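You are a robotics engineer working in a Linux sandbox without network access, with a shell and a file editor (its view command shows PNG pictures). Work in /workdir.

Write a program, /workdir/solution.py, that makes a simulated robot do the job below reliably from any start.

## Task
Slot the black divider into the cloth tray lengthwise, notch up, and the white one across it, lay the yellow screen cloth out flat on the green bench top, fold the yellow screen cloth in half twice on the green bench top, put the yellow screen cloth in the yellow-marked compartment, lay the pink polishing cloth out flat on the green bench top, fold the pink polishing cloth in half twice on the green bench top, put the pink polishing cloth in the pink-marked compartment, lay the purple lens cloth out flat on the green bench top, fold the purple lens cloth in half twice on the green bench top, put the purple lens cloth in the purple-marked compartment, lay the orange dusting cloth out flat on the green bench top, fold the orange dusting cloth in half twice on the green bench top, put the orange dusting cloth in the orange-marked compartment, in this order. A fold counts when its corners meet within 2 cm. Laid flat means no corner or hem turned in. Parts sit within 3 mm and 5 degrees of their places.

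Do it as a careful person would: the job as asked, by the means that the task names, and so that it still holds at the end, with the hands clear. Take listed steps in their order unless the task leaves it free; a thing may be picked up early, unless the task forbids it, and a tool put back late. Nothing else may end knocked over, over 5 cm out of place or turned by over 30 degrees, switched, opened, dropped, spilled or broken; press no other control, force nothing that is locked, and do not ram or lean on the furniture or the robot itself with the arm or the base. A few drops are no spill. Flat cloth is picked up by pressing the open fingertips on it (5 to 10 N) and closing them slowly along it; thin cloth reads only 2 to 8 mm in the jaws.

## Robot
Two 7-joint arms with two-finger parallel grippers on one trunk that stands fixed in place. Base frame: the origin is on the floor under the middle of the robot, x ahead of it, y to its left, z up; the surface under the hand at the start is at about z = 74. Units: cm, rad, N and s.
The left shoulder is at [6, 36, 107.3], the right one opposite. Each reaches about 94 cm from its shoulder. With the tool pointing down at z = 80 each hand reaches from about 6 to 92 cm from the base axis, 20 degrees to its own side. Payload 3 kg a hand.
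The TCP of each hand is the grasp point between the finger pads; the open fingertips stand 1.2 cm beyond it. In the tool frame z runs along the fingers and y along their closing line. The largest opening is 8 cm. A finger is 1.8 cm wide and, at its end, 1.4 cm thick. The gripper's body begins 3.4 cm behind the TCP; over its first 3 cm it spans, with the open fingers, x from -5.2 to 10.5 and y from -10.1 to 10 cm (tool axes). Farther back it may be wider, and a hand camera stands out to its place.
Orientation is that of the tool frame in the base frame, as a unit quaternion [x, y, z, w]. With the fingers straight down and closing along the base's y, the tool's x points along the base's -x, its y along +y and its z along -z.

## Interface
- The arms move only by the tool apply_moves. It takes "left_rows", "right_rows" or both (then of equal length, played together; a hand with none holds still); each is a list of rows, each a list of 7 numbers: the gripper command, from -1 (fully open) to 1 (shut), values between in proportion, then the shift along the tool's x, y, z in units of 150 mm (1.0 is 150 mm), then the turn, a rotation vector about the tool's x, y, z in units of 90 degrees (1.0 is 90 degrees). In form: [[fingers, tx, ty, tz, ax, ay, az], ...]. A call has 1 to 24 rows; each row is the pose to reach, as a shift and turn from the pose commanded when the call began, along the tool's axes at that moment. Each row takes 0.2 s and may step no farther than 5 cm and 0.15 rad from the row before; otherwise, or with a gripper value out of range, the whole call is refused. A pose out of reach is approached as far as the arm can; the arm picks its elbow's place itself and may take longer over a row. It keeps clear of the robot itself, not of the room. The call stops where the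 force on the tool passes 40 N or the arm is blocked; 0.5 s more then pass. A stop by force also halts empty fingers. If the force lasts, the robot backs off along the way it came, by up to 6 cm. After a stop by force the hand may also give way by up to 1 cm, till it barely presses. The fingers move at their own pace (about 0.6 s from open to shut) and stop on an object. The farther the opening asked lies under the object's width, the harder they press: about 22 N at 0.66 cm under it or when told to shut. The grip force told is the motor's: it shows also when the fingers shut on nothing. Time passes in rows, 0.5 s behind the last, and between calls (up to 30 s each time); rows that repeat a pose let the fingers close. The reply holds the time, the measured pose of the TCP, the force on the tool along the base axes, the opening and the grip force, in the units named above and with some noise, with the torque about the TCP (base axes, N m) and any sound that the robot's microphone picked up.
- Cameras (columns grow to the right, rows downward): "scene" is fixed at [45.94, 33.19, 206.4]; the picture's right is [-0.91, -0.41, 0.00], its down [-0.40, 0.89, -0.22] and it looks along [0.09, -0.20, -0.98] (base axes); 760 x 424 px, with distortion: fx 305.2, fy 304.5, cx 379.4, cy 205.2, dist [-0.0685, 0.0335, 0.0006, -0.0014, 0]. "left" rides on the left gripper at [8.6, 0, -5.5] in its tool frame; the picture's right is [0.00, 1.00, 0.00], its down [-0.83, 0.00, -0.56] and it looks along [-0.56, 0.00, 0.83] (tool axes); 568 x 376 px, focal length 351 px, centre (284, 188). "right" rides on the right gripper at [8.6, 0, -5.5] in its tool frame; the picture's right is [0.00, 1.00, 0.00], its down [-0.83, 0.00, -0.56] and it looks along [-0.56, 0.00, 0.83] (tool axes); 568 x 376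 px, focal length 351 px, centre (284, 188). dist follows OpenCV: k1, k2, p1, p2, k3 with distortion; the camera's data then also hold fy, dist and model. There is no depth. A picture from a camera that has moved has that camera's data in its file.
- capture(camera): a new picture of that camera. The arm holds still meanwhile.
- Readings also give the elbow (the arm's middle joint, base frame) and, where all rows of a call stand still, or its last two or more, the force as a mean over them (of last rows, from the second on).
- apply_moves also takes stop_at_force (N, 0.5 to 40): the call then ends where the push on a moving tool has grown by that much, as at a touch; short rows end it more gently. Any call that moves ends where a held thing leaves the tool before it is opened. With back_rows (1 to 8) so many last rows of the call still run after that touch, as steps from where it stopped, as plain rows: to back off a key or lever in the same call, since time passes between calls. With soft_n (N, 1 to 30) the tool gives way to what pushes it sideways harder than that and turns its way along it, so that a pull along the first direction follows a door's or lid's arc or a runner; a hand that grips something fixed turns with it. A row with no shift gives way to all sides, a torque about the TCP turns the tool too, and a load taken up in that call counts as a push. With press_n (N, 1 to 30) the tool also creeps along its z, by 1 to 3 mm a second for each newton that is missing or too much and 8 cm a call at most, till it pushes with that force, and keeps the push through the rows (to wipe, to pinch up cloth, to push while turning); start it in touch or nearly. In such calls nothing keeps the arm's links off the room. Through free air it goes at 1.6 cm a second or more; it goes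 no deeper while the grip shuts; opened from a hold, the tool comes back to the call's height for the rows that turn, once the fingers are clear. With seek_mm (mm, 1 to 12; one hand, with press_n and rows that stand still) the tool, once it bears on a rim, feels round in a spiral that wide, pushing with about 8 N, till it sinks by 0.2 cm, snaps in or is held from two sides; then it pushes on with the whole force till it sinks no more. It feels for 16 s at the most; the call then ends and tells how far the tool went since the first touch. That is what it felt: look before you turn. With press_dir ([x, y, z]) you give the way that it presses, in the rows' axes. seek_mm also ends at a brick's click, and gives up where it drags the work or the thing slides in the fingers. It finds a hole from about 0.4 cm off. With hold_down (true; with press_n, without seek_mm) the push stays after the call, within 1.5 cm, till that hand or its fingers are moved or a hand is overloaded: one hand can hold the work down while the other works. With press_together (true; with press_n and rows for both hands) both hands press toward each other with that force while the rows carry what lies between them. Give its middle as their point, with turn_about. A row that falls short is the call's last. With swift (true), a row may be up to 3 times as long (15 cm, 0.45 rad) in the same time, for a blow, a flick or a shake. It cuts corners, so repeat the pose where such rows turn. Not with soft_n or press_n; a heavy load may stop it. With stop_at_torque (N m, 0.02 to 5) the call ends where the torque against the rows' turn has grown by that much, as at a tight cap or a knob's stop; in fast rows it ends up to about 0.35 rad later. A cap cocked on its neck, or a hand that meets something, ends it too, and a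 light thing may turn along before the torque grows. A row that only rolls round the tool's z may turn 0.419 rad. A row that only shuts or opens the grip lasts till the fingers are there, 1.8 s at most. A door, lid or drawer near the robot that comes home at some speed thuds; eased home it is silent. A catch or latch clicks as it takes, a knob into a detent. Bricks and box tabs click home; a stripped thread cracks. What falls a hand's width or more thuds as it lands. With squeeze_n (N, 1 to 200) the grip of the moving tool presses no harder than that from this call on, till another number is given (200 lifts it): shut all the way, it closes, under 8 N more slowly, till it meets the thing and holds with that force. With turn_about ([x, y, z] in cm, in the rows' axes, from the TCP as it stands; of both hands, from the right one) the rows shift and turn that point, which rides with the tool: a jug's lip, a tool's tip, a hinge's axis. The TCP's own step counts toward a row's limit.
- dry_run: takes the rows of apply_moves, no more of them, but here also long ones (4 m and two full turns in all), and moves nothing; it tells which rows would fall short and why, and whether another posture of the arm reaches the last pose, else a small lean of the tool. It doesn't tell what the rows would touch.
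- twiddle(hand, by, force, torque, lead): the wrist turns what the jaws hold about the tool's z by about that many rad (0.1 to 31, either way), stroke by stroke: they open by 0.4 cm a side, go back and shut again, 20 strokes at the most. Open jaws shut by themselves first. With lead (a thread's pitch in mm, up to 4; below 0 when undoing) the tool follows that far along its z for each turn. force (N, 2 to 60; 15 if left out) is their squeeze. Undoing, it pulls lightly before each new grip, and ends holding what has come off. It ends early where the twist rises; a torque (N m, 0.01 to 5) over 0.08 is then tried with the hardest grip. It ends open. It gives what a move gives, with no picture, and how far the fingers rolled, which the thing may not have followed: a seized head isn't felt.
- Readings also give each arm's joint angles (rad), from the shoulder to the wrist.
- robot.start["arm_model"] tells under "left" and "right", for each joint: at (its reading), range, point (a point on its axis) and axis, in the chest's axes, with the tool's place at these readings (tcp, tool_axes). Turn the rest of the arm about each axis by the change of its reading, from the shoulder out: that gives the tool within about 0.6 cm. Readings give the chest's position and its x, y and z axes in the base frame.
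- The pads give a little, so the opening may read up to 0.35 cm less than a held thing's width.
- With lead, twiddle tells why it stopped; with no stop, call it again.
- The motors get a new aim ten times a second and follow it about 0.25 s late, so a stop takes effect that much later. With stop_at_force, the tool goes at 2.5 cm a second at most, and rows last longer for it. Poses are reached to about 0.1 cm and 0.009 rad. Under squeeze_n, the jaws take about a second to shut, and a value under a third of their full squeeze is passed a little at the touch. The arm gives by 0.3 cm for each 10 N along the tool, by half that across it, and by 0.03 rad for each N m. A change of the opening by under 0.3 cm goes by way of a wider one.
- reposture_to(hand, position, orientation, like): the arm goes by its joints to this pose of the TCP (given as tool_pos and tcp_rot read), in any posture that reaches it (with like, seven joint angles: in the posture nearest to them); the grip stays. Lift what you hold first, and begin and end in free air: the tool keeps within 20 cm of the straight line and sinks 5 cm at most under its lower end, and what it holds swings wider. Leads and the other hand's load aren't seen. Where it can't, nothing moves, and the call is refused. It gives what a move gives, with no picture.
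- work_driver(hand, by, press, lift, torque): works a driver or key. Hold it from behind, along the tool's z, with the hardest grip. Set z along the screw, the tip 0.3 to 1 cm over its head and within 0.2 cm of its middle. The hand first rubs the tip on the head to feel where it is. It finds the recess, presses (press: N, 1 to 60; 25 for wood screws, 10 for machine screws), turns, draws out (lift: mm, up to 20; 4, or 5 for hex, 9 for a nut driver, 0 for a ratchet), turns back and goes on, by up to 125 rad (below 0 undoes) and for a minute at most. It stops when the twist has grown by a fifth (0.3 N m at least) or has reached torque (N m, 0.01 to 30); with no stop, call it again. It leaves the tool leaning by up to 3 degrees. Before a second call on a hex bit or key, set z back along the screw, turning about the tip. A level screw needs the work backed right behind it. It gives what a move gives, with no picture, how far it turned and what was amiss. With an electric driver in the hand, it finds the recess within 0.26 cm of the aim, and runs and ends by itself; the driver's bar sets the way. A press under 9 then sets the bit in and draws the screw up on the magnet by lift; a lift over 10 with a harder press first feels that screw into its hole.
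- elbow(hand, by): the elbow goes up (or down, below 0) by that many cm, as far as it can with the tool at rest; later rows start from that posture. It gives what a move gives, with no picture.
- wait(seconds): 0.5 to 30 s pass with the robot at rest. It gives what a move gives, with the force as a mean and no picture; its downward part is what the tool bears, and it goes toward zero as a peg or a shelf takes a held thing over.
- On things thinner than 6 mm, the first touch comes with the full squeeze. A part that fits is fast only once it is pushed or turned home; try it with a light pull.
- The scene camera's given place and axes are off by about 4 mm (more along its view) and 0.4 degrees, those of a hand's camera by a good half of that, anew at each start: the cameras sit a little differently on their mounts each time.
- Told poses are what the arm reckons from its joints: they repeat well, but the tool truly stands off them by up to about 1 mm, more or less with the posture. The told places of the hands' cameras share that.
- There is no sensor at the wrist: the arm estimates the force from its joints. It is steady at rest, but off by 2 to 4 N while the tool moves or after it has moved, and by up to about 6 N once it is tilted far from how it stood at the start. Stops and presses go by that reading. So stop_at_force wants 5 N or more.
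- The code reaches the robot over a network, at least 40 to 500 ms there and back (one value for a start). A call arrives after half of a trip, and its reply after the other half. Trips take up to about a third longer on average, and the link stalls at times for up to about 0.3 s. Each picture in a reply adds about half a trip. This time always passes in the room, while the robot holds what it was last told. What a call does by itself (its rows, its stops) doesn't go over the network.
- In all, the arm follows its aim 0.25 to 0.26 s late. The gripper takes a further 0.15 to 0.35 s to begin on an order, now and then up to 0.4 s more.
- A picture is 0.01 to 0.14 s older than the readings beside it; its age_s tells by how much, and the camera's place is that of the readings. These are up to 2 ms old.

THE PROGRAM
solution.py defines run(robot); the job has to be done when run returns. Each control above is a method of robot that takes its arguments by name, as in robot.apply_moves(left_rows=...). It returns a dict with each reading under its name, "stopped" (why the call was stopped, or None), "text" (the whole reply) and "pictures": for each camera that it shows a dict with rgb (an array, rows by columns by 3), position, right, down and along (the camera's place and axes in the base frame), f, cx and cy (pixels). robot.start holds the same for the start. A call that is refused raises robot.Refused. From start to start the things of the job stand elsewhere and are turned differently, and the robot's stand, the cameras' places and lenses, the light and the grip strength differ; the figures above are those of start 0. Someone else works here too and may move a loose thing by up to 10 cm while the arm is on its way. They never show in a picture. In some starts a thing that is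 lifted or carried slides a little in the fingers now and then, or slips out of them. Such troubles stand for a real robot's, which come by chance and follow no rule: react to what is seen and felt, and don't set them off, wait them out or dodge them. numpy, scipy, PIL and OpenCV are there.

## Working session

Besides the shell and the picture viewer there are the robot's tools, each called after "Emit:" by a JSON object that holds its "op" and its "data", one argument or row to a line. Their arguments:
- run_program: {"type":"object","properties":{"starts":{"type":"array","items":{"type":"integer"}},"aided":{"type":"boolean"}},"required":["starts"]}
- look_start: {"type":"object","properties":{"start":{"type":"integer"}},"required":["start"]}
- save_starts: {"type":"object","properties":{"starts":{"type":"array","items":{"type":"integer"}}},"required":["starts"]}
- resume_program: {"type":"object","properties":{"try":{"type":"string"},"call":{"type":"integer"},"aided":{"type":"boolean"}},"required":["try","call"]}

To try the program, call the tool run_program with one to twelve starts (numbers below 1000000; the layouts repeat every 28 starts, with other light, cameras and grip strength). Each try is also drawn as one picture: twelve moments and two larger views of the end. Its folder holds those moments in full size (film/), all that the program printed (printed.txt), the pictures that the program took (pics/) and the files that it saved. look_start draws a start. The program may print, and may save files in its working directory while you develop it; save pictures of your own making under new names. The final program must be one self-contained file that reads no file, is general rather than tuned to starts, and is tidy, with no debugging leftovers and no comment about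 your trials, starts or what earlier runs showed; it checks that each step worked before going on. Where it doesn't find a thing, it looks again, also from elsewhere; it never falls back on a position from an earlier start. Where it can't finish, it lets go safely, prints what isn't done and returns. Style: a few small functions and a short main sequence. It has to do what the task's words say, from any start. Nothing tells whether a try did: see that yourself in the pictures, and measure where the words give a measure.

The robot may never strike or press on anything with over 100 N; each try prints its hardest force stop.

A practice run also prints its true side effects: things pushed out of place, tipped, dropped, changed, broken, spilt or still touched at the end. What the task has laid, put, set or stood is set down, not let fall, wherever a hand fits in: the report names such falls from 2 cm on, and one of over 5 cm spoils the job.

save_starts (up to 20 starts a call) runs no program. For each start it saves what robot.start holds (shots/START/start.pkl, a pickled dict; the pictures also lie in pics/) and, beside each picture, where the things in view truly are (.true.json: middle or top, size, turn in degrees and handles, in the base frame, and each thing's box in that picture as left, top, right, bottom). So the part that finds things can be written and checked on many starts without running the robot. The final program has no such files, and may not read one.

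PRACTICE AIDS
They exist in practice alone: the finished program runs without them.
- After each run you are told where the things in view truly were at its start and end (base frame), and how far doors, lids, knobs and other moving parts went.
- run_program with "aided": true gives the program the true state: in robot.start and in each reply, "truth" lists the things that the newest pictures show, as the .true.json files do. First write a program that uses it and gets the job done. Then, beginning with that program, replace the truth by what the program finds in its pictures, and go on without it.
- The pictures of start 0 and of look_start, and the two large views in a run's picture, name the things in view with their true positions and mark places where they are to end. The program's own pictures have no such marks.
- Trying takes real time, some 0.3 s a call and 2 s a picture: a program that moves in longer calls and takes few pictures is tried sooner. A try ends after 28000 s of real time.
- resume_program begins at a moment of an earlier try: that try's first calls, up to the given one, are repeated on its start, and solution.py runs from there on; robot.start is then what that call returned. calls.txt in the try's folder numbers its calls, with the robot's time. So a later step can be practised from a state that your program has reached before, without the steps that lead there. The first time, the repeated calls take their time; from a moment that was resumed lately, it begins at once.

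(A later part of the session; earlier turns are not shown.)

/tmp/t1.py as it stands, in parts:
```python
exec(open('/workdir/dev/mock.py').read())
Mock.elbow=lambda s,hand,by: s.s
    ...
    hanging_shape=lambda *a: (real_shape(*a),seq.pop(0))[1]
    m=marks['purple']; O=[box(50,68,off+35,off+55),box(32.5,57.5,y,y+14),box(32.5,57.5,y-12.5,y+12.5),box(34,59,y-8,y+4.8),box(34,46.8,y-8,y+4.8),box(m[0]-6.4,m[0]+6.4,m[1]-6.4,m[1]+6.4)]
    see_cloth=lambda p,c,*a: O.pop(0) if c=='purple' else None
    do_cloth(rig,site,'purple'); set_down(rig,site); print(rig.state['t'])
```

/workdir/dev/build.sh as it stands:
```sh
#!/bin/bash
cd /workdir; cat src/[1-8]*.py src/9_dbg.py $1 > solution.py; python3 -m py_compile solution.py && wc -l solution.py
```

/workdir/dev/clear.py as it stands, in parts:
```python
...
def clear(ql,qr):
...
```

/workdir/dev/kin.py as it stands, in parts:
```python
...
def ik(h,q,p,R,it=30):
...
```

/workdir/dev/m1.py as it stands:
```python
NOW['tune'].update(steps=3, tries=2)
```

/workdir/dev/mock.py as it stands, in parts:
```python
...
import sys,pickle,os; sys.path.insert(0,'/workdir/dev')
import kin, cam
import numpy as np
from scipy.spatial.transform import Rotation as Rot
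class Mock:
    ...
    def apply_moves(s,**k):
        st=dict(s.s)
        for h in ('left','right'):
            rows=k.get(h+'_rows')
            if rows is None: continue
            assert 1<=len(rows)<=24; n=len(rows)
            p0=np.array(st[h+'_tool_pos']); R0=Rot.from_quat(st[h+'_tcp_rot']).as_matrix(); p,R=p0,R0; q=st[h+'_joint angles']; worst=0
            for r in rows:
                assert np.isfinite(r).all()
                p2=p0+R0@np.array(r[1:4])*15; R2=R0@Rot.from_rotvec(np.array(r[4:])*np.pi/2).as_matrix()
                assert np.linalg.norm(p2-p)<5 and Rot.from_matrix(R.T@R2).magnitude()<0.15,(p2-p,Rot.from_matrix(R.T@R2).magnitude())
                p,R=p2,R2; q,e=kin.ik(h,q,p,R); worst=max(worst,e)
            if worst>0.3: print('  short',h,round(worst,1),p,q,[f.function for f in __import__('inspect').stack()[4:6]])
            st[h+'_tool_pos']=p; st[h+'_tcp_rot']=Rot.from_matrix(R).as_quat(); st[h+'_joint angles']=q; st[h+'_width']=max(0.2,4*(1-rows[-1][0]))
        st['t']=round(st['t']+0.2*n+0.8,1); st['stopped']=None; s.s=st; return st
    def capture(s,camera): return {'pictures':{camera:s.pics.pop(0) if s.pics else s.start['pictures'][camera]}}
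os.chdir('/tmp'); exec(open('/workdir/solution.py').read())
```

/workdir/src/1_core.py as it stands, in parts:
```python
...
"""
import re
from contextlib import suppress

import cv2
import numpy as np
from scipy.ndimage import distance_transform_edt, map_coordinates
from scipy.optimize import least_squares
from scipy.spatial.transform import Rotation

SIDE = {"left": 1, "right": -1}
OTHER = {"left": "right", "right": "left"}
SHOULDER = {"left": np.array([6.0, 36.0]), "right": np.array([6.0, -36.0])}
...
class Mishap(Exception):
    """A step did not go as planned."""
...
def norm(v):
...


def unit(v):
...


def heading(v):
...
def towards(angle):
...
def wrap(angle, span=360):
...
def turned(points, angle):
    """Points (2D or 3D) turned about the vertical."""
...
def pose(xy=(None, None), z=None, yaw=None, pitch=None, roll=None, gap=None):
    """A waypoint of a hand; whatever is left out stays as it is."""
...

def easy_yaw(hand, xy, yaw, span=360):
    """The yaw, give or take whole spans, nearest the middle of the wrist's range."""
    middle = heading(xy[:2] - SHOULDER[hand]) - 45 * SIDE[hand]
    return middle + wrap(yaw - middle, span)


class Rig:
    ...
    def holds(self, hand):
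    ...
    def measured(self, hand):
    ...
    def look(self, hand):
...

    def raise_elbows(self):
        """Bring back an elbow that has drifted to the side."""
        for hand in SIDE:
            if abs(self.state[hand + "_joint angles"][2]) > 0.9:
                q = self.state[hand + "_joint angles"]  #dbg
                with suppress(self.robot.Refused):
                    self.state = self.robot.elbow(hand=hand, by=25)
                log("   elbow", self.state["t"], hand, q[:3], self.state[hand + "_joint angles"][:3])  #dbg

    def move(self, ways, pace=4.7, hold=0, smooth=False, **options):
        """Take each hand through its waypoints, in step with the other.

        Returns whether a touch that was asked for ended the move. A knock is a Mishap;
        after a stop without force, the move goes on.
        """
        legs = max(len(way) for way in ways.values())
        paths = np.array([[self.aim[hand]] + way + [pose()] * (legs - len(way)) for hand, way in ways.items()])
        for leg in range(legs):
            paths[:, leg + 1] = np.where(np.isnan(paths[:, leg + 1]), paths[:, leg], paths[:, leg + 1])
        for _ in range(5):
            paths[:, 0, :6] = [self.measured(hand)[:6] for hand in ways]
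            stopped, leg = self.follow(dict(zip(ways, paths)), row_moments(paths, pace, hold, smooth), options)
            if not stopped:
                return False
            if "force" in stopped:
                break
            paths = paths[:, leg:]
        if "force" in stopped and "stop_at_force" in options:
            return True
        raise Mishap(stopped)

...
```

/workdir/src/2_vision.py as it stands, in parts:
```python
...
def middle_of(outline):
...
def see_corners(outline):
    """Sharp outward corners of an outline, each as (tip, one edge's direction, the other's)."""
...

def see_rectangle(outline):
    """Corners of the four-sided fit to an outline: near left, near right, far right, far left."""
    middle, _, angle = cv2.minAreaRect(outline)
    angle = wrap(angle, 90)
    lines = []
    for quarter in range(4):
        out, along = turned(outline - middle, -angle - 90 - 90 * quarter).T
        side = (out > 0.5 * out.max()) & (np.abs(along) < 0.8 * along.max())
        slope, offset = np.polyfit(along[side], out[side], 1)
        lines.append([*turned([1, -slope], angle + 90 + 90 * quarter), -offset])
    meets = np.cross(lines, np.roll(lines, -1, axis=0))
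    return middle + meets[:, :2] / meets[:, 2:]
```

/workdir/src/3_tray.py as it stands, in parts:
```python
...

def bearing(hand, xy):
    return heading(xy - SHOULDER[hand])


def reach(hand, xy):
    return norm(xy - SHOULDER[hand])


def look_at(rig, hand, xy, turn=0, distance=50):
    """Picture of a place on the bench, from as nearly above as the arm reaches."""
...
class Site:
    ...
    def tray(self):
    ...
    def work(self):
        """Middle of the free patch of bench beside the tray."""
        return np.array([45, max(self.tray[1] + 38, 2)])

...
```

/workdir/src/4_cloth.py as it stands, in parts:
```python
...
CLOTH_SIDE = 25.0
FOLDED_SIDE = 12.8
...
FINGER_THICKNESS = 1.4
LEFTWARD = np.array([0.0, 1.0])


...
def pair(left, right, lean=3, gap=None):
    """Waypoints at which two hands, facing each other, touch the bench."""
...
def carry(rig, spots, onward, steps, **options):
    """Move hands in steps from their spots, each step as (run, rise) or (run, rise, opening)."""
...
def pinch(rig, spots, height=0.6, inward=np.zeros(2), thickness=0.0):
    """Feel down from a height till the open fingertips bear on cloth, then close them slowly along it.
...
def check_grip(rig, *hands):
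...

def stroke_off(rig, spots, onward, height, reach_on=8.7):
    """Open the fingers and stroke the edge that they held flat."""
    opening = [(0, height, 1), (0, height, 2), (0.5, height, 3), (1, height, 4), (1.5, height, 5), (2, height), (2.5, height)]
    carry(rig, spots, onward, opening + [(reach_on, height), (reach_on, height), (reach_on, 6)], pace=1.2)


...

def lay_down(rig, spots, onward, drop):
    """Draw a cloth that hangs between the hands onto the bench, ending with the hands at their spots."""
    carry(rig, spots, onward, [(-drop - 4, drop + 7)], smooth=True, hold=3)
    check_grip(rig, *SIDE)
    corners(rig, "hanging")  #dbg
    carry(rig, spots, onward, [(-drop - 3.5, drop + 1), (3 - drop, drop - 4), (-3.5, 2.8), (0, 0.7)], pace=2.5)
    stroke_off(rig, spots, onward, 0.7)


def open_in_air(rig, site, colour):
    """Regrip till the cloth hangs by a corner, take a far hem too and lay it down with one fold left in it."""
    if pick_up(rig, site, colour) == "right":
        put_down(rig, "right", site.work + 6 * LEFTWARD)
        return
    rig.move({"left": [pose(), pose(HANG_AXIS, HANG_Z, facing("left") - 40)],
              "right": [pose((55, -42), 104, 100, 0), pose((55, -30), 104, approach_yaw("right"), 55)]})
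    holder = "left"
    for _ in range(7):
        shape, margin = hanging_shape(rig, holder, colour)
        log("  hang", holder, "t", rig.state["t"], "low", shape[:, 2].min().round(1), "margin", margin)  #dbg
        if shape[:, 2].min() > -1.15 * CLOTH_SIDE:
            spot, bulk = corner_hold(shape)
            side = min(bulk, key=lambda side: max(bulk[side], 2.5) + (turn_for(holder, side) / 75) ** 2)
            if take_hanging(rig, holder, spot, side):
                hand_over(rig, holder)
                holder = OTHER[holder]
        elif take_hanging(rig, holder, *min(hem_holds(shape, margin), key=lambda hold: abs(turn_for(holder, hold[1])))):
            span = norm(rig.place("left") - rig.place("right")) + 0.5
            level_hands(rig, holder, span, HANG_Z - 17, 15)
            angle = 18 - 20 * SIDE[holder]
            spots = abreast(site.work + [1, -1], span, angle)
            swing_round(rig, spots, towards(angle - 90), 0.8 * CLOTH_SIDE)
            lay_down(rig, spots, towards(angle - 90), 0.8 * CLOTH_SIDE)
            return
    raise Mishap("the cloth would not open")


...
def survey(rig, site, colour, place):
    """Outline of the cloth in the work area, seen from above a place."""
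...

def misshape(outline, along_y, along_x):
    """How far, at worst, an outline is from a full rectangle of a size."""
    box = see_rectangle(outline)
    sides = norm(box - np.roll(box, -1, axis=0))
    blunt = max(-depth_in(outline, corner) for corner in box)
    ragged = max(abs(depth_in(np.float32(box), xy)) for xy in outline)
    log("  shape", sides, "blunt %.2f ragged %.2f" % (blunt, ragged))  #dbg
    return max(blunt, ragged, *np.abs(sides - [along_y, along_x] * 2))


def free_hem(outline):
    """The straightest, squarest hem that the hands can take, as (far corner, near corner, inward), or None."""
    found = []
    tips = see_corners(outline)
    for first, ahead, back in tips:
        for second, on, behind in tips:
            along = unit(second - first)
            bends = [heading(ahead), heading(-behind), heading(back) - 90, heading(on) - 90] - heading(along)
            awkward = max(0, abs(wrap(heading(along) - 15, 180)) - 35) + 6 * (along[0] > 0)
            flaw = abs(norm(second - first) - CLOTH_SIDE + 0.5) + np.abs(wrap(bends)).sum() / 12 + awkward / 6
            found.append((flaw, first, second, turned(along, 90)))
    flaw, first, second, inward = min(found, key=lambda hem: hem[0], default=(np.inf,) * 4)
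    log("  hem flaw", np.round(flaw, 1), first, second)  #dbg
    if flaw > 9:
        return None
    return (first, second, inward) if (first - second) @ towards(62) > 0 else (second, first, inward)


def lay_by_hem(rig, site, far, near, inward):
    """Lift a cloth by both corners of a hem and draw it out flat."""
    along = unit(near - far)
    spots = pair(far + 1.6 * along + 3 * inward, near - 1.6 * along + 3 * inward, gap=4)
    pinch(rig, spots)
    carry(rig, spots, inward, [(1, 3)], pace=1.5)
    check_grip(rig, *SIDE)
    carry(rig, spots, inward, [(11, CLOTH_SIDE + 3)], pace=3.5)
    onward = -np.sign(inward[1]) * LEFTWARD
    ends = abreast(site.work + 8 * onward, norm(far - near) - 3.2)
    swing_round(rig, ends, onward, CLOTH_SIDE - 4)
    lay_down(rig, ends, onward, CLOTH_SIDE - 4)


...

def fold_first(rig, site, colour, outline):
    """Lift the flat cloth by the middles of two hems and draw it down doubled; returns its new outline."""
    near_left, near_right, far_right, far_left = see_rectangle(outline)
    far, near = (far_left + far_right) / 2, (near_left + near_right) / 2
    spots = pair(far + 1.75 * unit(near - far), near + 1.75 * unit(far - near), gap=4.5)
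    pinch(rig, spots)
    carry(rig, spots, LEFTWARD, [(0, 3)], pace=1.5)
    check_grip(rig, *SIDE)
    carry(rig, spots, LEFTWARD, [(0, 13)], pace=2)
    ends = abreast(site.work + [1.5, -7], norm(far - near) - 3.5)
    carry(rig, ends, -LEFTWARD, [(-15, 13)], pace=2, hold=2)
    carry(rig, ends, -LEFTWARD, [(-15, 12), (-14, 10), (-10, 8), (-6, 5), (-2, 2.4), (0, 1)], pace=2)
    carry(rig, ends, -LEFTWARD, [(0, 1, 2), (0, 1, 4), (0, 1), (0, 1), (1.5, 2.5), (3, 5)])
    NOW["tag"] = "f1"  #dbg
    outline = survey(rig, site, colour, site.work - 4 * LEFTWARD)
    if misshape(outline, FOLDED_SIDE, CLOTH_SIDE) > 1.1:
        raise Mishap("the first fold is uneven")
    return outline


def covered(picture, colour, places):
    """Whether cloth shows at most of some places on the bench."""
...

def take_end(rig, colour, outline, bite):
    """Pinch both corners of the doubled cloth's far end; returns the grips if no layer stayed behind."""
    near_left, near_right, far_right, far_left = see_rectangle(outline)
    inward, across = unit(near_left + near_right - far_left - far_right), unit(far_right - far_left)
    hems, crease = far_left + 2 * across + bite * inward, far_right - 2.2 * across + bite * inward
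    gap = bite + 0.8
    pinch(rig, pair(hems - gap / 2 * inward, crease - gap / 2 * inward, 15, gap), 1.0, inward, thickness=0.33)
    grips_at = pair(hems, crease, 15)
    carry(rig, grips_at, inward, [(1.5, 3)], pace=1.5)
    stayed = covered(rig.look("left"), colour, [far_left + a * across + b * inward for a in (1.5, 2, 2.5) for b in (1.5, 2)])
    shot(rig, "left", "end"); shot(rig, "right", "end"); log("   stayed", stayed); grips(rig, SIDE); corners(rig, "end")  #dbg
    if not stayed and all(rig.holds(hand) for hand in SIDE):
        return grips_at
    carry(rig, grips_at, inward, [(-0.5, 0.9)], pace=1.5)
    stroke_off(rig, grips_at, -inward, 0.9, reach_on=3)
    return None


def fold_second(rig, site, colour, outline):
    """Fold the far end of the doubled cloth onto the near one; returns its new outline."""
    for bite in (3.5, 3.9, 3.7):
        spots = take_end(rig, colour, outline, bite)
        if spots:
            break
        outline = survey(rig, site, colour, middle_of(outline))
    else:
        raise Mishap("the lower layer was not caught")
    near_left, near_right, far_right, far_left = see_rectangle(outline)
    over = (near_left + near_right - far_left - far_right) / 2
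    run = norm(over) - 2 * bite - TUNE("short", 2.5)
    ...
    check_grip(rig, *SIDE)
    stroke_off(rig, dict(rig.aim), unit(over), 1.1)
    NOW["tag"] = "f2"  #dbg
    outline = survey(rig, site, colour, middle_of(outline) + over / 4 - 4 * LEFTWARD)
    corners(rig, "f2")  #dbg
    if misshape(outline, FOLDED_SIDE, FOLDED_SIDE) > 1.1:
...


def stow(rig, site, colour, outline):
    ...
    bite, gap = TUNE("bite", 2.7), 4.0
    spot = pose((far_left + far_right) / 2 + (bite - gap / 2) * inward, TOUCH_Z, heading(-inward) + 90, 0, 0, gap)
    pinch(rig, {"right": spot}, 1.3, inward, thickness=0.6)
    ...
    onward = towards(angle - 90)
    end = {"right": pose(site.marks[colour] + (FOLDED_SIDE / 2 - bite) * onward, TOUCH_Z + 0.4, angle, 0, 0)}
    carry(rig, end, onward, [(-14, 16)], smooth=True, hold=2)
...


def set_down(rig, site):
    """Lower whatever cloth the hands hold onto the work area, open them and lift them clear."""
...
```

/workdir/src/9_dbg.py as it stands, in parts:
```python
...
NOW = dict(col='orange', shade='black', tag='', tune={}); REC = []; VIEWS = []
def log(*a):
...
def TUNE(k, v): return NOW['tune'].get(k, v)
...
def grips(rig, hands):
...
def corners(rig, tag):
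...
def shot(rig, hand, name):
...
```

```bash
cd /workdir
python3 - <<'P'
import re
def sub(f,a,b,n=1):
    s=open(f).read(); assert a in s,(f,a); open(f,'w').write(s.replace(a,b) if n==0 else s.replace(a,b,n))
def func(f,name,new):
    s=open(f).read(); m=re.search(r'^def '+name+r'\(.*?(?=^\n\n|\Z)',s,re.S|re.M); assert m,name
    open(f,'w').write(s[:m.start()]+new.lstrip('\n')+s[m.end():])
open('/workdir/dev/ed.py','w').write('''import re
C,V,T,L,M,D=['/workdir/src/'+n+'.py' for n in ('1_core','2_vision','3_tray','4_cloth','5_main','9_dbg')]
def sub(f,a,b,n=1):
    s=open(f).read(); assert a in s,(f,a); open(f,'w').write(s.replace(a,b) if n==0 else s.replace(a,b,n))
def func(f,name,new):
    s=open(f).read(); m=re.search(r'^def '+name+r'\\(.*?(?=^\\n\\n|\\Z)',s,re.S|re.M); assert m,name
    open(f,'w').write(s[:m.start()]+new.lstrip('\\n')+s[m.end()+(0 if new else 2):])
''')
exec(open('/workdir/dev/ed.py').read())
s=open(C).read(); a=s.index('    def raise_elbows'); b=s.index('    def move(')
open(C,'w').write(s[:a]+'''    def raise_elbows(self):
        """Bring back an elbow that has drifted to the side; the hands must be in free air."""
        for hand in SIDE:
            joints, place = self.state[hand + "_joint angles"], self.measured(hand)
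            if abs(joints[2]) > 0.6 and not self.holds(hand):
                swing, twist = SIDE[hand] * np.radians([-bearing(hand, place[:2]), place[3] - bearing(hand, place[:2])])
                upright = [swing, joints[1], 0, joints[3], 0, joints[5], twist]
                before = self.state["t"]  #dbg
                with suppress(self.robot.Refused):
                    self.state = self.robot.reposture_to(hand=hand, position=place[:3].tolist(), like=[*map(float, upright)],
                                                         orientation=list(self.state[hand + "_tcp_rot"]))
                log("   elbow", before, self.state["t"] - before, hand, joints[:3], self.state[hand + "_joint angles"][:3], norm(self.place(hand) - place[:3]), self.state["stopped"])  #dbg

'''+s[b:])
func(T,'bearing',''); func(T,'reach','')
sub(C,'def easy_yaw(','''def bearing(hand, xy):
    return heading(xy - SHOULDER[hand])


def reach(hand, xy):
    return norm(xy - SHOULDER[hand])


def easy_yaw(''')
sub(C,'heading(xy[:2] - SHOULDER[hand]) - 45','bearing(hand, xy[:2]) - 45')
sub(T,'np.array([45, max(self.tray[1] + 38, 2)])','np.array([47.5, max(self.tray[1] + 39, 3)])')
sub(V,'''def see_rectangle(outline):
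    """Corners of the four-sided fit to an outline: near left, near right, far right, far left."""
    middle, _, angle = cv2.minAreaRect(outline)
    angle = wrap(angle, 90)
''','''def see_rectangle(outline, ahead=0):
    """Corners of the four-sided fit to an outline, looking ahead: near left, near right, far right, far left."""
    middle, _, angle = cv2.minAreaRect(outline)
    angle = ahead + wrap(angle - ahead, 90)
''')
sub(L,'LEFTWARD = np.array([0.0, 1.0])','LEFTWARD = np.array([0.0, 1.0])\nSTRIP_ANGLE = -32')
func(L,'abreast','''
def abreast(middle, span, ahead=0):
    """Waypoints of two hands side by side, with their line square to a direction."""
    return pair(middle + span / 2 * towards(ahead + 90), middle - span / 2 * towards(ahead + 90))
''')
sub(L,'''            angle = 18 - 20 * SIDE[holder]
            spots = abreast(site.work + [1, -1], span, angle)
            swing_round(rig, spots, towards(angle - 90), 0.8 * CLOTH_SIDE)
            lay_down(rig, spots, towards(angle - 90), 0.8 * CLOTH_SIDE)
''','''            ahead = 18 * SIDE[holder]
            lay_down(rig, abreast(site.work + [-2, 2 * SIDE[holder]], span, ahead), -towards(ahead), 0.8 * CLOTH_SIDE)
''')
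func(L,'swing_round','')
func(L,'lay_down','''
def swing_round(rig, spots, onward, run, rise):
    """Bring the hands to a step from their spots, keeping the cloth between them stretched."""
    start = {hand: rig.measured(hand) for hand in SIDE}
    span = norm(start["left"][:2] - start["right"][:2])
    ways = {hand: [] for hand in SIDE}
    for share in np.linspace(0, 1, 5)[1:]:
        now = {hand: start[hand] + share * (spot + [*(run * onward), rise, 0, 0, 0, 0] - start[hand])
               for hand, spot in spots.items()}
        middle = (now["left"][:2] + now["right"][:2]) / 2
        for hand, spot in now.items():
            ways[hand].append(pose(middle + span / 2 * unit(spot[:2] - middle), *spot[2:6]))
    rig.move(ways, smooth=True, hold=3)
    check_grip(rig, *SIDE)


def lay_down(rig, spots, onward, drop):
    """Draw a cloth that hangs between the hands onto the bench, ending with the hands at their spots."""
    swing_round(rig, spots, onward, -drop - 4, drop + 7)
    corners(rig, "hanging")  #dbg
    carry(rig, spots, onward, [(-drop - 3.5, drop + 1), (3 - drop, drop - 4), (-3.5, 2.8), (0, 0.7)], pace=2.5)
    stroke_off(rig, spots, onward, 0.7, 7)
''')
func(L,'stroke_off','''
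def stroke_off(rig, spots, onward, height, length):
    """Open the fingers and stroke the edge that they held flat."""
    opening = [(0, height, 1), (0, height, 2), (0.5, height, 3), (1, height, 4), (1.5, height), (2, height)]
    carry(rig, spots, onward, opening + [(length, height), (length, height), (length, 6)], pace=1.2)
''')
sub(L,'reach_on=3)','3)')
sub(L,'stroke_off(rig, dict(rig.aim), unit(over), 1.1)','stroke_off(rig, dict(rig.aim), unit(over), 1.1, 8.2)')
sub(L,'''def misshape(outline, along_y, along_x):
    """How far, at worst, an outline is from a full rectangle of a size."""
    box = see_rectangle(outline)
''','''def misshape(outline, width, length):
    """How far, at worst, an outline is from a full rectangle of a size."""
    box = see_rectangle(outline)
''')
sub(L,'np.abs(sides - [along_y, along_x] * 2)','np.abs(np.sort(sides) - [width, width, length, length])')
sub(L,'as (far corner, near corner, inward)','as (left corner, right corner, inward)')
sub(L,'max(0, abs(wrap(heading(along) - 15, 180)) - 35) + 6 * (along[0] > 0)','max(0, abs(wrap(heading(along) + 85, 180)) - 35) + 6 * (along[1] < 0)')
sub(L,'@ towards(62) > 0','@ towards(95) > 0')
func(L,'lay_by_hem','''
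def lay_by_hem(rig, site, left, right, inward):
    """Lift a cloth by both corners of a hem, turn it over and draw it out flat."""
    along, depth = unit(right - left), TUNE("hem", 2.8)
    spots = pair(left + 1.6 * along + depth * inward, right - 1.6 * along + depth * inward, gap=4)
    pinch(rig, spots)
    carry(rig, spots, inward, [(1, 3)], pace=1.5)
    check_grip(rig, *SIDE)
    carry(rig, spots, inward, [(7, CLOTH_SIDE + 3)], pace=3.5)
    onward = np.array([np.sign(inward[0]), 0])
    lay_down(rig, abreast(site.work + 5.5 * onward - [2, 0], norm(right - left) - 3.2), onward, CLOTH_SIDE - 4)
''')
func(L,'fold_first','''
def fold_first(rig, site, colour, outline):
    """Lift the flat cloth by the middles of two hems and draw it down doubled; returns its new outline."""
    near_left, near_right, far_right, far_left = see_rectangle(outline)
    left, right = (near_left + far_left) / 2, (near_right + far_right) / 2
    spots = pair(left + 1.75 * unit(right - left), right + 1.75 * unit(left - right), gap=4.5)
    onward = towards(STRIP_ANGLE + 90)
    pinch(rig, spots)
    carry(rig, spots, onward, [(0, 3)], pace=1.5)
    check_grip(rig, *SIDE)
    carry(rig, spots, onward, [(0, 14)], pace=2)
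    ends = abreast(site.work + 4 * onward, norm(right - left) - 3.5, STRIP_ANGLE + 90)
    swing_round(rig, ends, onward, -15, 14)
    carry(rig, ends, onward, [(-15, 12), (-14, 10), (-10, 8), (-6, 5), (-2, 2.4), (0, 1)], pace=2)
    carry(rig, ends, onward, [(0, 1, 2), (0, 1, 4), (0, 1), (0, 1), (1.5, 2.5), (3, 5)])
    NOW["tag"] = "f1"  #dbg
    outline = survey(rig, site, colour, site.work)
    if misshape(outline, FOLDED_SIDE, CLOTH_SIDE) > 1.1:
        raise Mishap("the first fold is uneven")
    return outline
''')
func(L,'take_end','''
def take_end(rig, colour, outline, bite):
    """Pinch both corners of the doubled cloth's far end; returns the grips if no layer stayed behind."""
    near_left, near_right, far_right, far_left = see_rectangle(outline, STRIP_ANGLE)
    inward, across = unit(near_left + near_right - far_left - far_right), unit(far_left - far_right)
    crease, hems = far_left - 2.2 * across + bite * inward, far_right + 2 * across + bite * inward
    gap = bite + 0.8
    pinch(rig, pair(crease - gap / 2 * inward, hems - gap / 2 * inward, 15, gap), 1.0, inward, thickness=0.33)
    grips_at = pair(crease, hems, 15)
    carry(rig, grips_at, inward, [(1.5, 3)], pace=1.5)
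    stayed = covered(rig.look("right"), colour, [far_right + a * across + b * inward for a in (1.5, 2, 2.5) for b in (1.5, 2)])
    shot(rig, "left", "end"); shot(rig, "right", "end"); log("   stayed", stayed); grips(rig, SIDE); corners(rig, "end")  #dbg
    if not stayed and all(rig.holds(hand) for hand in SIDE):
        return grips_at
    carry(rig, grips_at, inward, [(-0.5, 0.9)], pace=1.5)
    stroke_off(rig, grips_at, -inward, 0.9, 3)
    return None
''')
sub(L,'''    near_left, near_right, far_right, far_left = see_rectangle(outline)
    over =''','''    near_left, near_right, far_right, far_left = see_rectangle(outline, STRIP_ANGLE)
    over =''')
sub(L,'''    near_left, near_right, far_right, far_left = see_rectangle(outline)
    inward = unit(near_left + near_right - far_left - far_right)
    bite''','''    near_left, near_right, far_right, far_left = see_rectangle(outline, STRIP_ANGLE)
    inward = unit(near_left + near_right - far_left - far_right)
    bite''')
sub(L,'middle_of(outline) + over / 4 - 4 * LEFTWARD','middle_of(outline) + over / 4')
sub('/workdir/dev/mock.py',"    def capture(","""    def reposture_to(s,hand,position,orientation,like):
        st=dict(s.s); q,e=kin.ik(hand,like,np.array(position),Rot.from_quat(orientation).as_matrix(),100); st[hand+'_joint angles']=q; st['t']+=3; s.s=st; return st
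    def capture(""")
sub('/workdir/dev/mock.py',"        st['t']=round(","""        c=clear(st['left_joint angles'],st['right_joint angles']); Q=np.array([st['left_joint angles'],st['right_joint angles']])
        if c<18.5 or Q[:,3].max()>2.92 or Q[:,3].min()<.75 or abs(Q[:,2]).max()>1.3: print('  tight %.0f'%c,Q[:,:4].ravel(),st['left_tool_pos'].round(),st['right_tool_pos'].round(),[f.function for f in __import__('inspect').stack()[3:6]])
        st['t']=round(""")
sub('/workdir/dev/mock.py',"import kin, cam","import kin, cam\nfrom clear import clear")
s=open('/tmp/t1.py').read()
a=s.index("    m=marks['purple']"); b=s.index('    see_cloth=')
s=s[:a]+"""    def rb(c,l,w,a): return np.float32(c+turned(box(-l/2,l/2,-w/2,w/2),a))
    W=site.work; m=marks['purple']; O=[box(50,68,off+35,off+55),rb(W+[2,0],14,25,0),rb(W,25,25,0),rb(W,25,12.8,STRIP_ANGLE),rb(W-6*towards(STRIP_ANGLE),12.8,12.8,STRIP_ANGLE),rb(m,12.8,12.8,0)]
"""+s[b:]
s=s.replace("; set_down(rig,site)","; survey.__globals__['see_cloth']=lambda *a: rb(W,25,25,0); survey(rig,site,'purple',W); lay_by_hem(rig,site,W+[-12.5,12.5],W+[-12.5,-12.5],np.array([1.,0])); set_down(rig,site)")
open('/workdir/dev/t1.py','w').write(s)
P
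bash dev/build.sh dev/m1.py; python3 dev/t1.py
```

```text
1086 solution.py
off -10
  tight 34 [-1.81  0.04  2.65  2.02  0.47 -0.39 -0.36  2.78] [ 42.   6. 110.] [ 42. -31.  96.] ['survey', 'fold_second', 'do_cloth']
  tight 80 [ 0.4  -0.55 -0.43  2.6   0.27 -0.51 -0.46  3.  ] [ 44.  38. 106.] [ 36. -39.  92.] ['carry', 'stow', 'do_cloth']
248.0
off 0
  tight 34 [ 0.8   0.05 -0.22  2.95  0.37  0.34  0.29  2.46] [35. 20. 81.] [43. -5. 81.] ['carry', 'stroke_off', 'lay_down']
  tight 28 [ 0.74  0.04 -0.1   2.96  0.34  0.25  0.46  2.64] [33. 19. 81.] [33. -3. 81.] ['carry', 'stroke_off', 'lay_down']
  tight 18 [-0.08  0.46  0.49  2.54  0.94  0.58  0.03  2.31] [44. 15. 76.] [40.  8. 76.] ['carry', 'fold_second', 'do_cloth']
  tight 16 [-0.5   0.1   0.95  2.81  1.31  0.42 -0.18  2.37] [37. 19. 82.] [33. 12. 82.] ['carry', 'stroke_off', 'fold_second']
  tight 71 [ 0.21 -0.52 -0.25  2.6   0.26 -0.44 -0.04  2.99] [ 44.  38. 106.] [ 36. -29.  92.] ['carry', 'stow', 'do_cloth']
  tight 77 [ 0.21 -0.52 -0.25  2.6  -0.16  0.24  0.04  2.93] [ 44.  38. 106.] [ 36. -43.  77.] ['carry', 'stow', 'do_cloth']
  tight 79 [ 0.21 -0.52 -0.25  2.6   0.06 -0.29 -0.43  2.98] [ 44.  38. 106.] [ 36. -45.  88.] ['carry', 'stow', 'do_cloth']
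  tight 31 [ 0.78 -0.98 -0.1   2.97  0.95 -0.47  0.07  2.67] [ 26.  19. 103.] [ 26.  -3. 103.] ['swing_round', 'lay_down', 'lay_by_hem']
  tight 29 [ 2.76 -0.61 -2.54  2.36  0.68  0.59 -0.04  2.16] [51. 19. 76.] [51. -3. 76.] ['carry', 'lay_down', 'lay_by_hem']
  tight 29 [ 2.66 -0.61 -2.4   2.19  0.63  0.58 -0.07  1.98] [58. 19. 81.] [58. -3. 81.] ['carry', 'stroke_off', 'lay_down']
  tight 60 [ 2.21  0.73 -2.34  2.57  0.06 -0.34 -0.59  2.4 ] [ 44.  38. 106.] [ 44. -60. 106.] ['set_down', '<module>']
281.8
off 10
  short left 0.5 [33.  28.9 81.2] [ 0.91  0.01 -0.5   3.04  0.68  0.09 -1.83] ['stroke_off', 'lay_down']
  tight 24 [ 0.91  0.01 -0.5   3.04  0.72  0.38  0.26  2.39] [33. 29. 81.] [33.  7. 81.] ['carry', 'stroke_off', 'lay_down']
  tight 24 [ 0.38 -0.28  0.37  2.93  0.23  0.43  0.49  2.04] [33. 14. 89.] [51.  3. 89.] ['swing_round', 'fold_first', 'do_cloth']
  tight 17 [0.25 0.65 0.07 2.   0.48 0.78 0.24 1.91] [59. 16. 76.] [55.  8. 76.] ['pinch', 'take_end', 'fold_second']
  tight 17 [0.25 0.68 0.08 1.99 0.48 0.78 0.24 1.91] [59. 16. 75.] [55.  8. 76.] ['pinch', 'take_end', 'fold_second']
  tight 17 [0.25 0.68 0.08 1.99 0.49 0.81 0.23 1.9 ] [59. 16. 75.] [55.  8. 75.] ['pinch', 'take_end', 'fold_second']
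  tight 17 [0.27 0.66 0.05 2.01 0.41 0.82 0.33 1.9 ] [58. 17. 75.] [53.  9. 75.] ['pinch', 'take_end', 'fold_second']
  tight 17 [0.21 0.52 0.11 2.19 0.63 0.7  0.15 1.98] [56. 18. 78.] [52. 10. 78.] ['carry', 'take_end', 'fold_second']
  tight 15 [0.08 0.36 0.19 2.6  0.95 0.71 0.04 2.03] [44. 25. 76.] [40. 18. 76.] ['carry', 'fold_second', 'do_cloth']
  tight 15 [-0.    0.    0.2   2.87  1.13  0.57  0.    2.06] [37. 29. 82.] [33. 22. 82.] ['carry', 'stroke_off', 'fold_second']
  tight 77 [ 0.14 -0.51 -0.18  2.6   0.51 -0.35 -0.61  3.01] [ 44.  38. 106.] [ 36. -35.  88.] ['carry', 'stow', 'do_cloth']
  tight 31 [ 0.83 -1.37 -0.52  3.04  1.39 -0.2  -0.25  2.41] [ 26.  29. 103.] [ 26.   7. 103.] ['swing_round', 'lay_down', 'lay_by_hem']
  short left 0.8 [51.  28.9 75.9] [ 1.75 -1.67 -1.83  2.38 -1.8   1.42 -0.56] ['lay_down', 'lay_by_hem']
  tight 30 [ 1.75 -1.67 -1.83  2.38  0.99  0.73 -0.22  1.91] [51. 29. 76.] [51.  7. 76.] ['carry', 'lay_down', 'lay_by_hem']
  tight 29 [ 1.89 -1.66 -1.67  2.19  0.93  0.74 -0.27  1.71] [58. 29. 81.] [58.  7. 81.] ['carry', 'stroke_off', 'lay_down']
253.2
```

```bash
cd /workdir; python3 - <<'P'
exec(open('/workdir/dev/ed.py').read())
sub(L,'STRIP_ANGLE = -32','STRIP_ANGLE = -18')
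sub(T,'np.array([47.5, max(self.tray[1] + 39, 3)])','np.array([48, max(self.tray[1] + 38, 0)])')
sub(L,'''    onward = np.array([np.sign(inward[0]), 0])
    lay_down(rig, abreast(site.work + 5.5 * onward - [2, 0], norm(right - left) - 3.2), onward, CLOTH_SIDE - 4)
''','''    lay_down(rig, site.work - [7, 0], norm(right - left) - 3.2, 0, stroke=6.5)
''')
func(L,'lay_down','''
def lay_down(rig, place, span, ahead, stroke):
    """Draw a cloth that hangs between the hands onto the bench, backward, till the hands are at a place."""
    spots, onward = abreast(place, span, ahead), -towards(ahead)
    swing_round(rig, spots, onward, -23, 27)
    corners(rig, "hanging")  #dbg
    carry(rig, spots, onward, [(-22.5, 22), (-17.5, 17), (-3.5, 2.8), (0, 0.7)], pace=2.5)
    stroke_off(rig, spots, onward, 0.7, stroke)
''')
sub(L,'''            ahead = 18 * SIDE[holder]
            lay_down(rig, abreast(site.work + [-2, 2 * SIDE[holder]], span, ahead), -towards(ahead), 0.8 * CLOTH_SIDE)
''','''            lay_down(rig, site.work + [-2, 2], span, 18 * SIDE[holder], stroke=4)
''')
func(L,'free_hem','''
def far_hem(outline):
    """Left and right corner of a straight, square hem on the far side of an outline, or None."""
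    found = []
    tips = see_corners(outline)
    for right, ahead, back in tips:
        for left, on, behind in tips:
            along = heading(left - right)
            bends = np.array([heading(ahead), heading(-behind), heading(back) - 90, heading(on) - 90]) - along
            awkward = max(0, abs(wrap(along - 95)) - 40)
            found.append((abs(norm(left - right) - CLOTH_SIDE + 0.5) + np.abs(wrap(bends)).sum() / 12 + awkward / 4, left, right))
    flaw, left, right = min(found, key=lambda hem: hem[0], default=(np.inf,) * 3)
    log("  hem flaw", np.round(flaw, 1), left, right)  #dbg
    return (left, right) if flaw < 9 else None
''')
sub(L,'free_hem(outline)','far_hem(outline)')
sub(L,'def lay_by_hem(rig, site, left, right, inward):','def lay_by_hem(rig, site, left, right):')
sub(L,'''    along, depth = unit(right - left), TUNE("hem", 2.8)
''','''    along, depth = unit(right - left), TUNE("hem", 2.8)
    inward = turned(along, -90)
''')
sub(L,'site.work + 4 * onward, norm','site.work + 3 * onward, norm')
sub(L,'heading(-inward) + 90, 0, 0, gap)','heading(-inward) + 90, -8, 0, gap)')
sub(L,'TOUCH_Z + 0.4, angle, 0, 0)}','TOUCH_Z + 0.4, angle, -8, 0)}')
s=open('dev/t1.py').read(); a=s.index("; survey.__globals__"); b=s.index("; set_down")
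open('dev/t1.py','w').write(s[:a]+s[b:])
P
bash dev/build.sh dev/m1.py; python3 dev/t1.py; grep -E "hem flaw|hang " runs/030_start{38,61,57}/log.txt | cut -c17-90; grep -B12 -A6 MISHAP runs/030_start49/log.txt | cut -c1-150 | head -40
```

```text
1083 solution.py
off -10
  tight 28 [-0.97 -0.25  1.76  1.91 -0.67 -0.48  0.77  2.75] [ 42.   2. 110.] [ 43. -34.  96.] ['survey', 'fold_second', 'do_cloth']
216.0
off 0
  tight 17 [0.33 0.41 0.24 2.53 0.72 0.55 0.19 2.35] [43. 13. 76.] [40.  5. 76.] ['carry', 'fold_second', 'do_cloth']
  tight 17 [0.27 0.07 0.38 2.81 1.02 0.34 0.06 2.49] [35. 16. 82.] [33.  7. 82.] ['carry', 'stroke_off', 'fold_second']
244.6
off 10
  tight 26 [ 0.19 -0.01  0.18  3.02  0.67  0.38  0.27  2.39] [34. 28. 81.] [34.  6. 81.] ['carry', 'stroke_off', 'lay_down']
  tight 18 [-0.33  0.41  0.58  2.68  0.78  0.68  0.17  2.1 ] [43. 23. 76.] [40. 15. 76.] ['carry', 'fold_second', 'do_cloth']
  tight 16 [-1.58  0.1   1.9   2.94  0.95  0.49  0.14  2.22] [35. 26. 82.] [33. 17. 82.] ['carry', 'stroke_off', 'fold_second']
  tight 34 [-2.2   0.31  2.86  2.31  0.42 -0.22  0.06  2.64] [ 42.  19. 110.] [ 43. -17.  96.] ['survey', 'fold_second', 'do_cloth']
  tight 76 [ 0.3  -0.53 -0.33  2.6   0.26 -0.27 -0.26  2.93] [ 44.  38. 106.] [ 36. -35.  88.] ['carry', 'stow', 'do_cloth']
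216.2
/log.txt:  hang left t 177.3 low -30.2 margin 0.4
/log.txt:  hem flaw 1.7 [53.67 25.27] [29.59 18.29]
/log.txt:  hem flaw 1.8 [57.8  21.61] [32.52 21.33]
/log.txt:  hang left t 183.7 low -27.2 margin 0.3
/log.txt:  hang right t 223.8 low -29.9 margin 0.4
/log.txt:  hem flaw 0.9 [60.48 17.91] [36.09 20.31]
/log.txt:  hem flaw 1.5 [56.86 19.77] [32.75 16.61]
/log.txt:  hang left t 381.2 low -16.7 margin 0.3
/log.txt:  hang left t 175.1 low -23.0 margin 0.3
/log.txt:  hang right t 206.5 low -25.1 margin 0.3
/log.txt:  hang left t 236.3 low -31.4 margin 0.31
/log.txt:  hem flaw 10.5 [60.63  8.1 ] [42.45 23.55]
/log.txt:  hang left t 320.1 low -16.1 margin 0.3
/log.txt:  hang right t 351.7 low -30.2 margin 0.42
/log.txt:  hem flaw 11.9 [35.2  -4.78] [60.06  9.77]
    pressed True 0.03 86.2 [ 40.95 -40.97  79.03] F [-3.2 -1.2  1.7] ([45.0, -41.0, 76.1], -180.0, 0) [45.0, -41.0]
DONE black 88.2
   bars white [(array([ 72.56, -21.32]), 88.17745208740234, 32.101350661956744)]
   bars white [(array([ 72.55, -21.37]), 88.19856262207031, 32.09665341744153)]
   notch 152.63 0.4 0.04
divider white right [ 72.55 -21.33] 88.2 [ 0.04 -0.05]
  took 0.35
    lifted 100.6 [ 72.44 -25.31  84.97] F [-2.6 -1.9 -3.7] ([72.6, -21.3, 84.4], -92.0, 1) [45.0, -41.0]
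   marks {'pink': array([ 53.59, -32.7 ]), 'purple': array([ 36.24, -49.19])}
  tray [ 44.91 -40.94] 0.24
    over 107.6 [ 44.95 -45.25  82.77] F [-1.7  1.   0.4] ([44.9, -41.3, 82.0], -89.0, 4) [45.0, -41.0]
    down 109.8 [ 44.95 -45.43  80.17] F [-2.1 -3.4  1. ] ([44.9, -41.5, 79.5], -90.0, 2) [45.0, -41.0]
MISHAP 109.8 ('white',) the white divider did not go home
```

```bash
cd /workdir; python3 - <<'P'
exec(open('/workdir/dev/ed.py').read())
sub(L,'inward, 15, gap)','inward, 18, gap)'); sub(L,'pair(crease, hems, 15)','pair(crease, hems, 18)')
P
bash dev/build.sh dev/m1.py
```

```text
1083 solution.py
```

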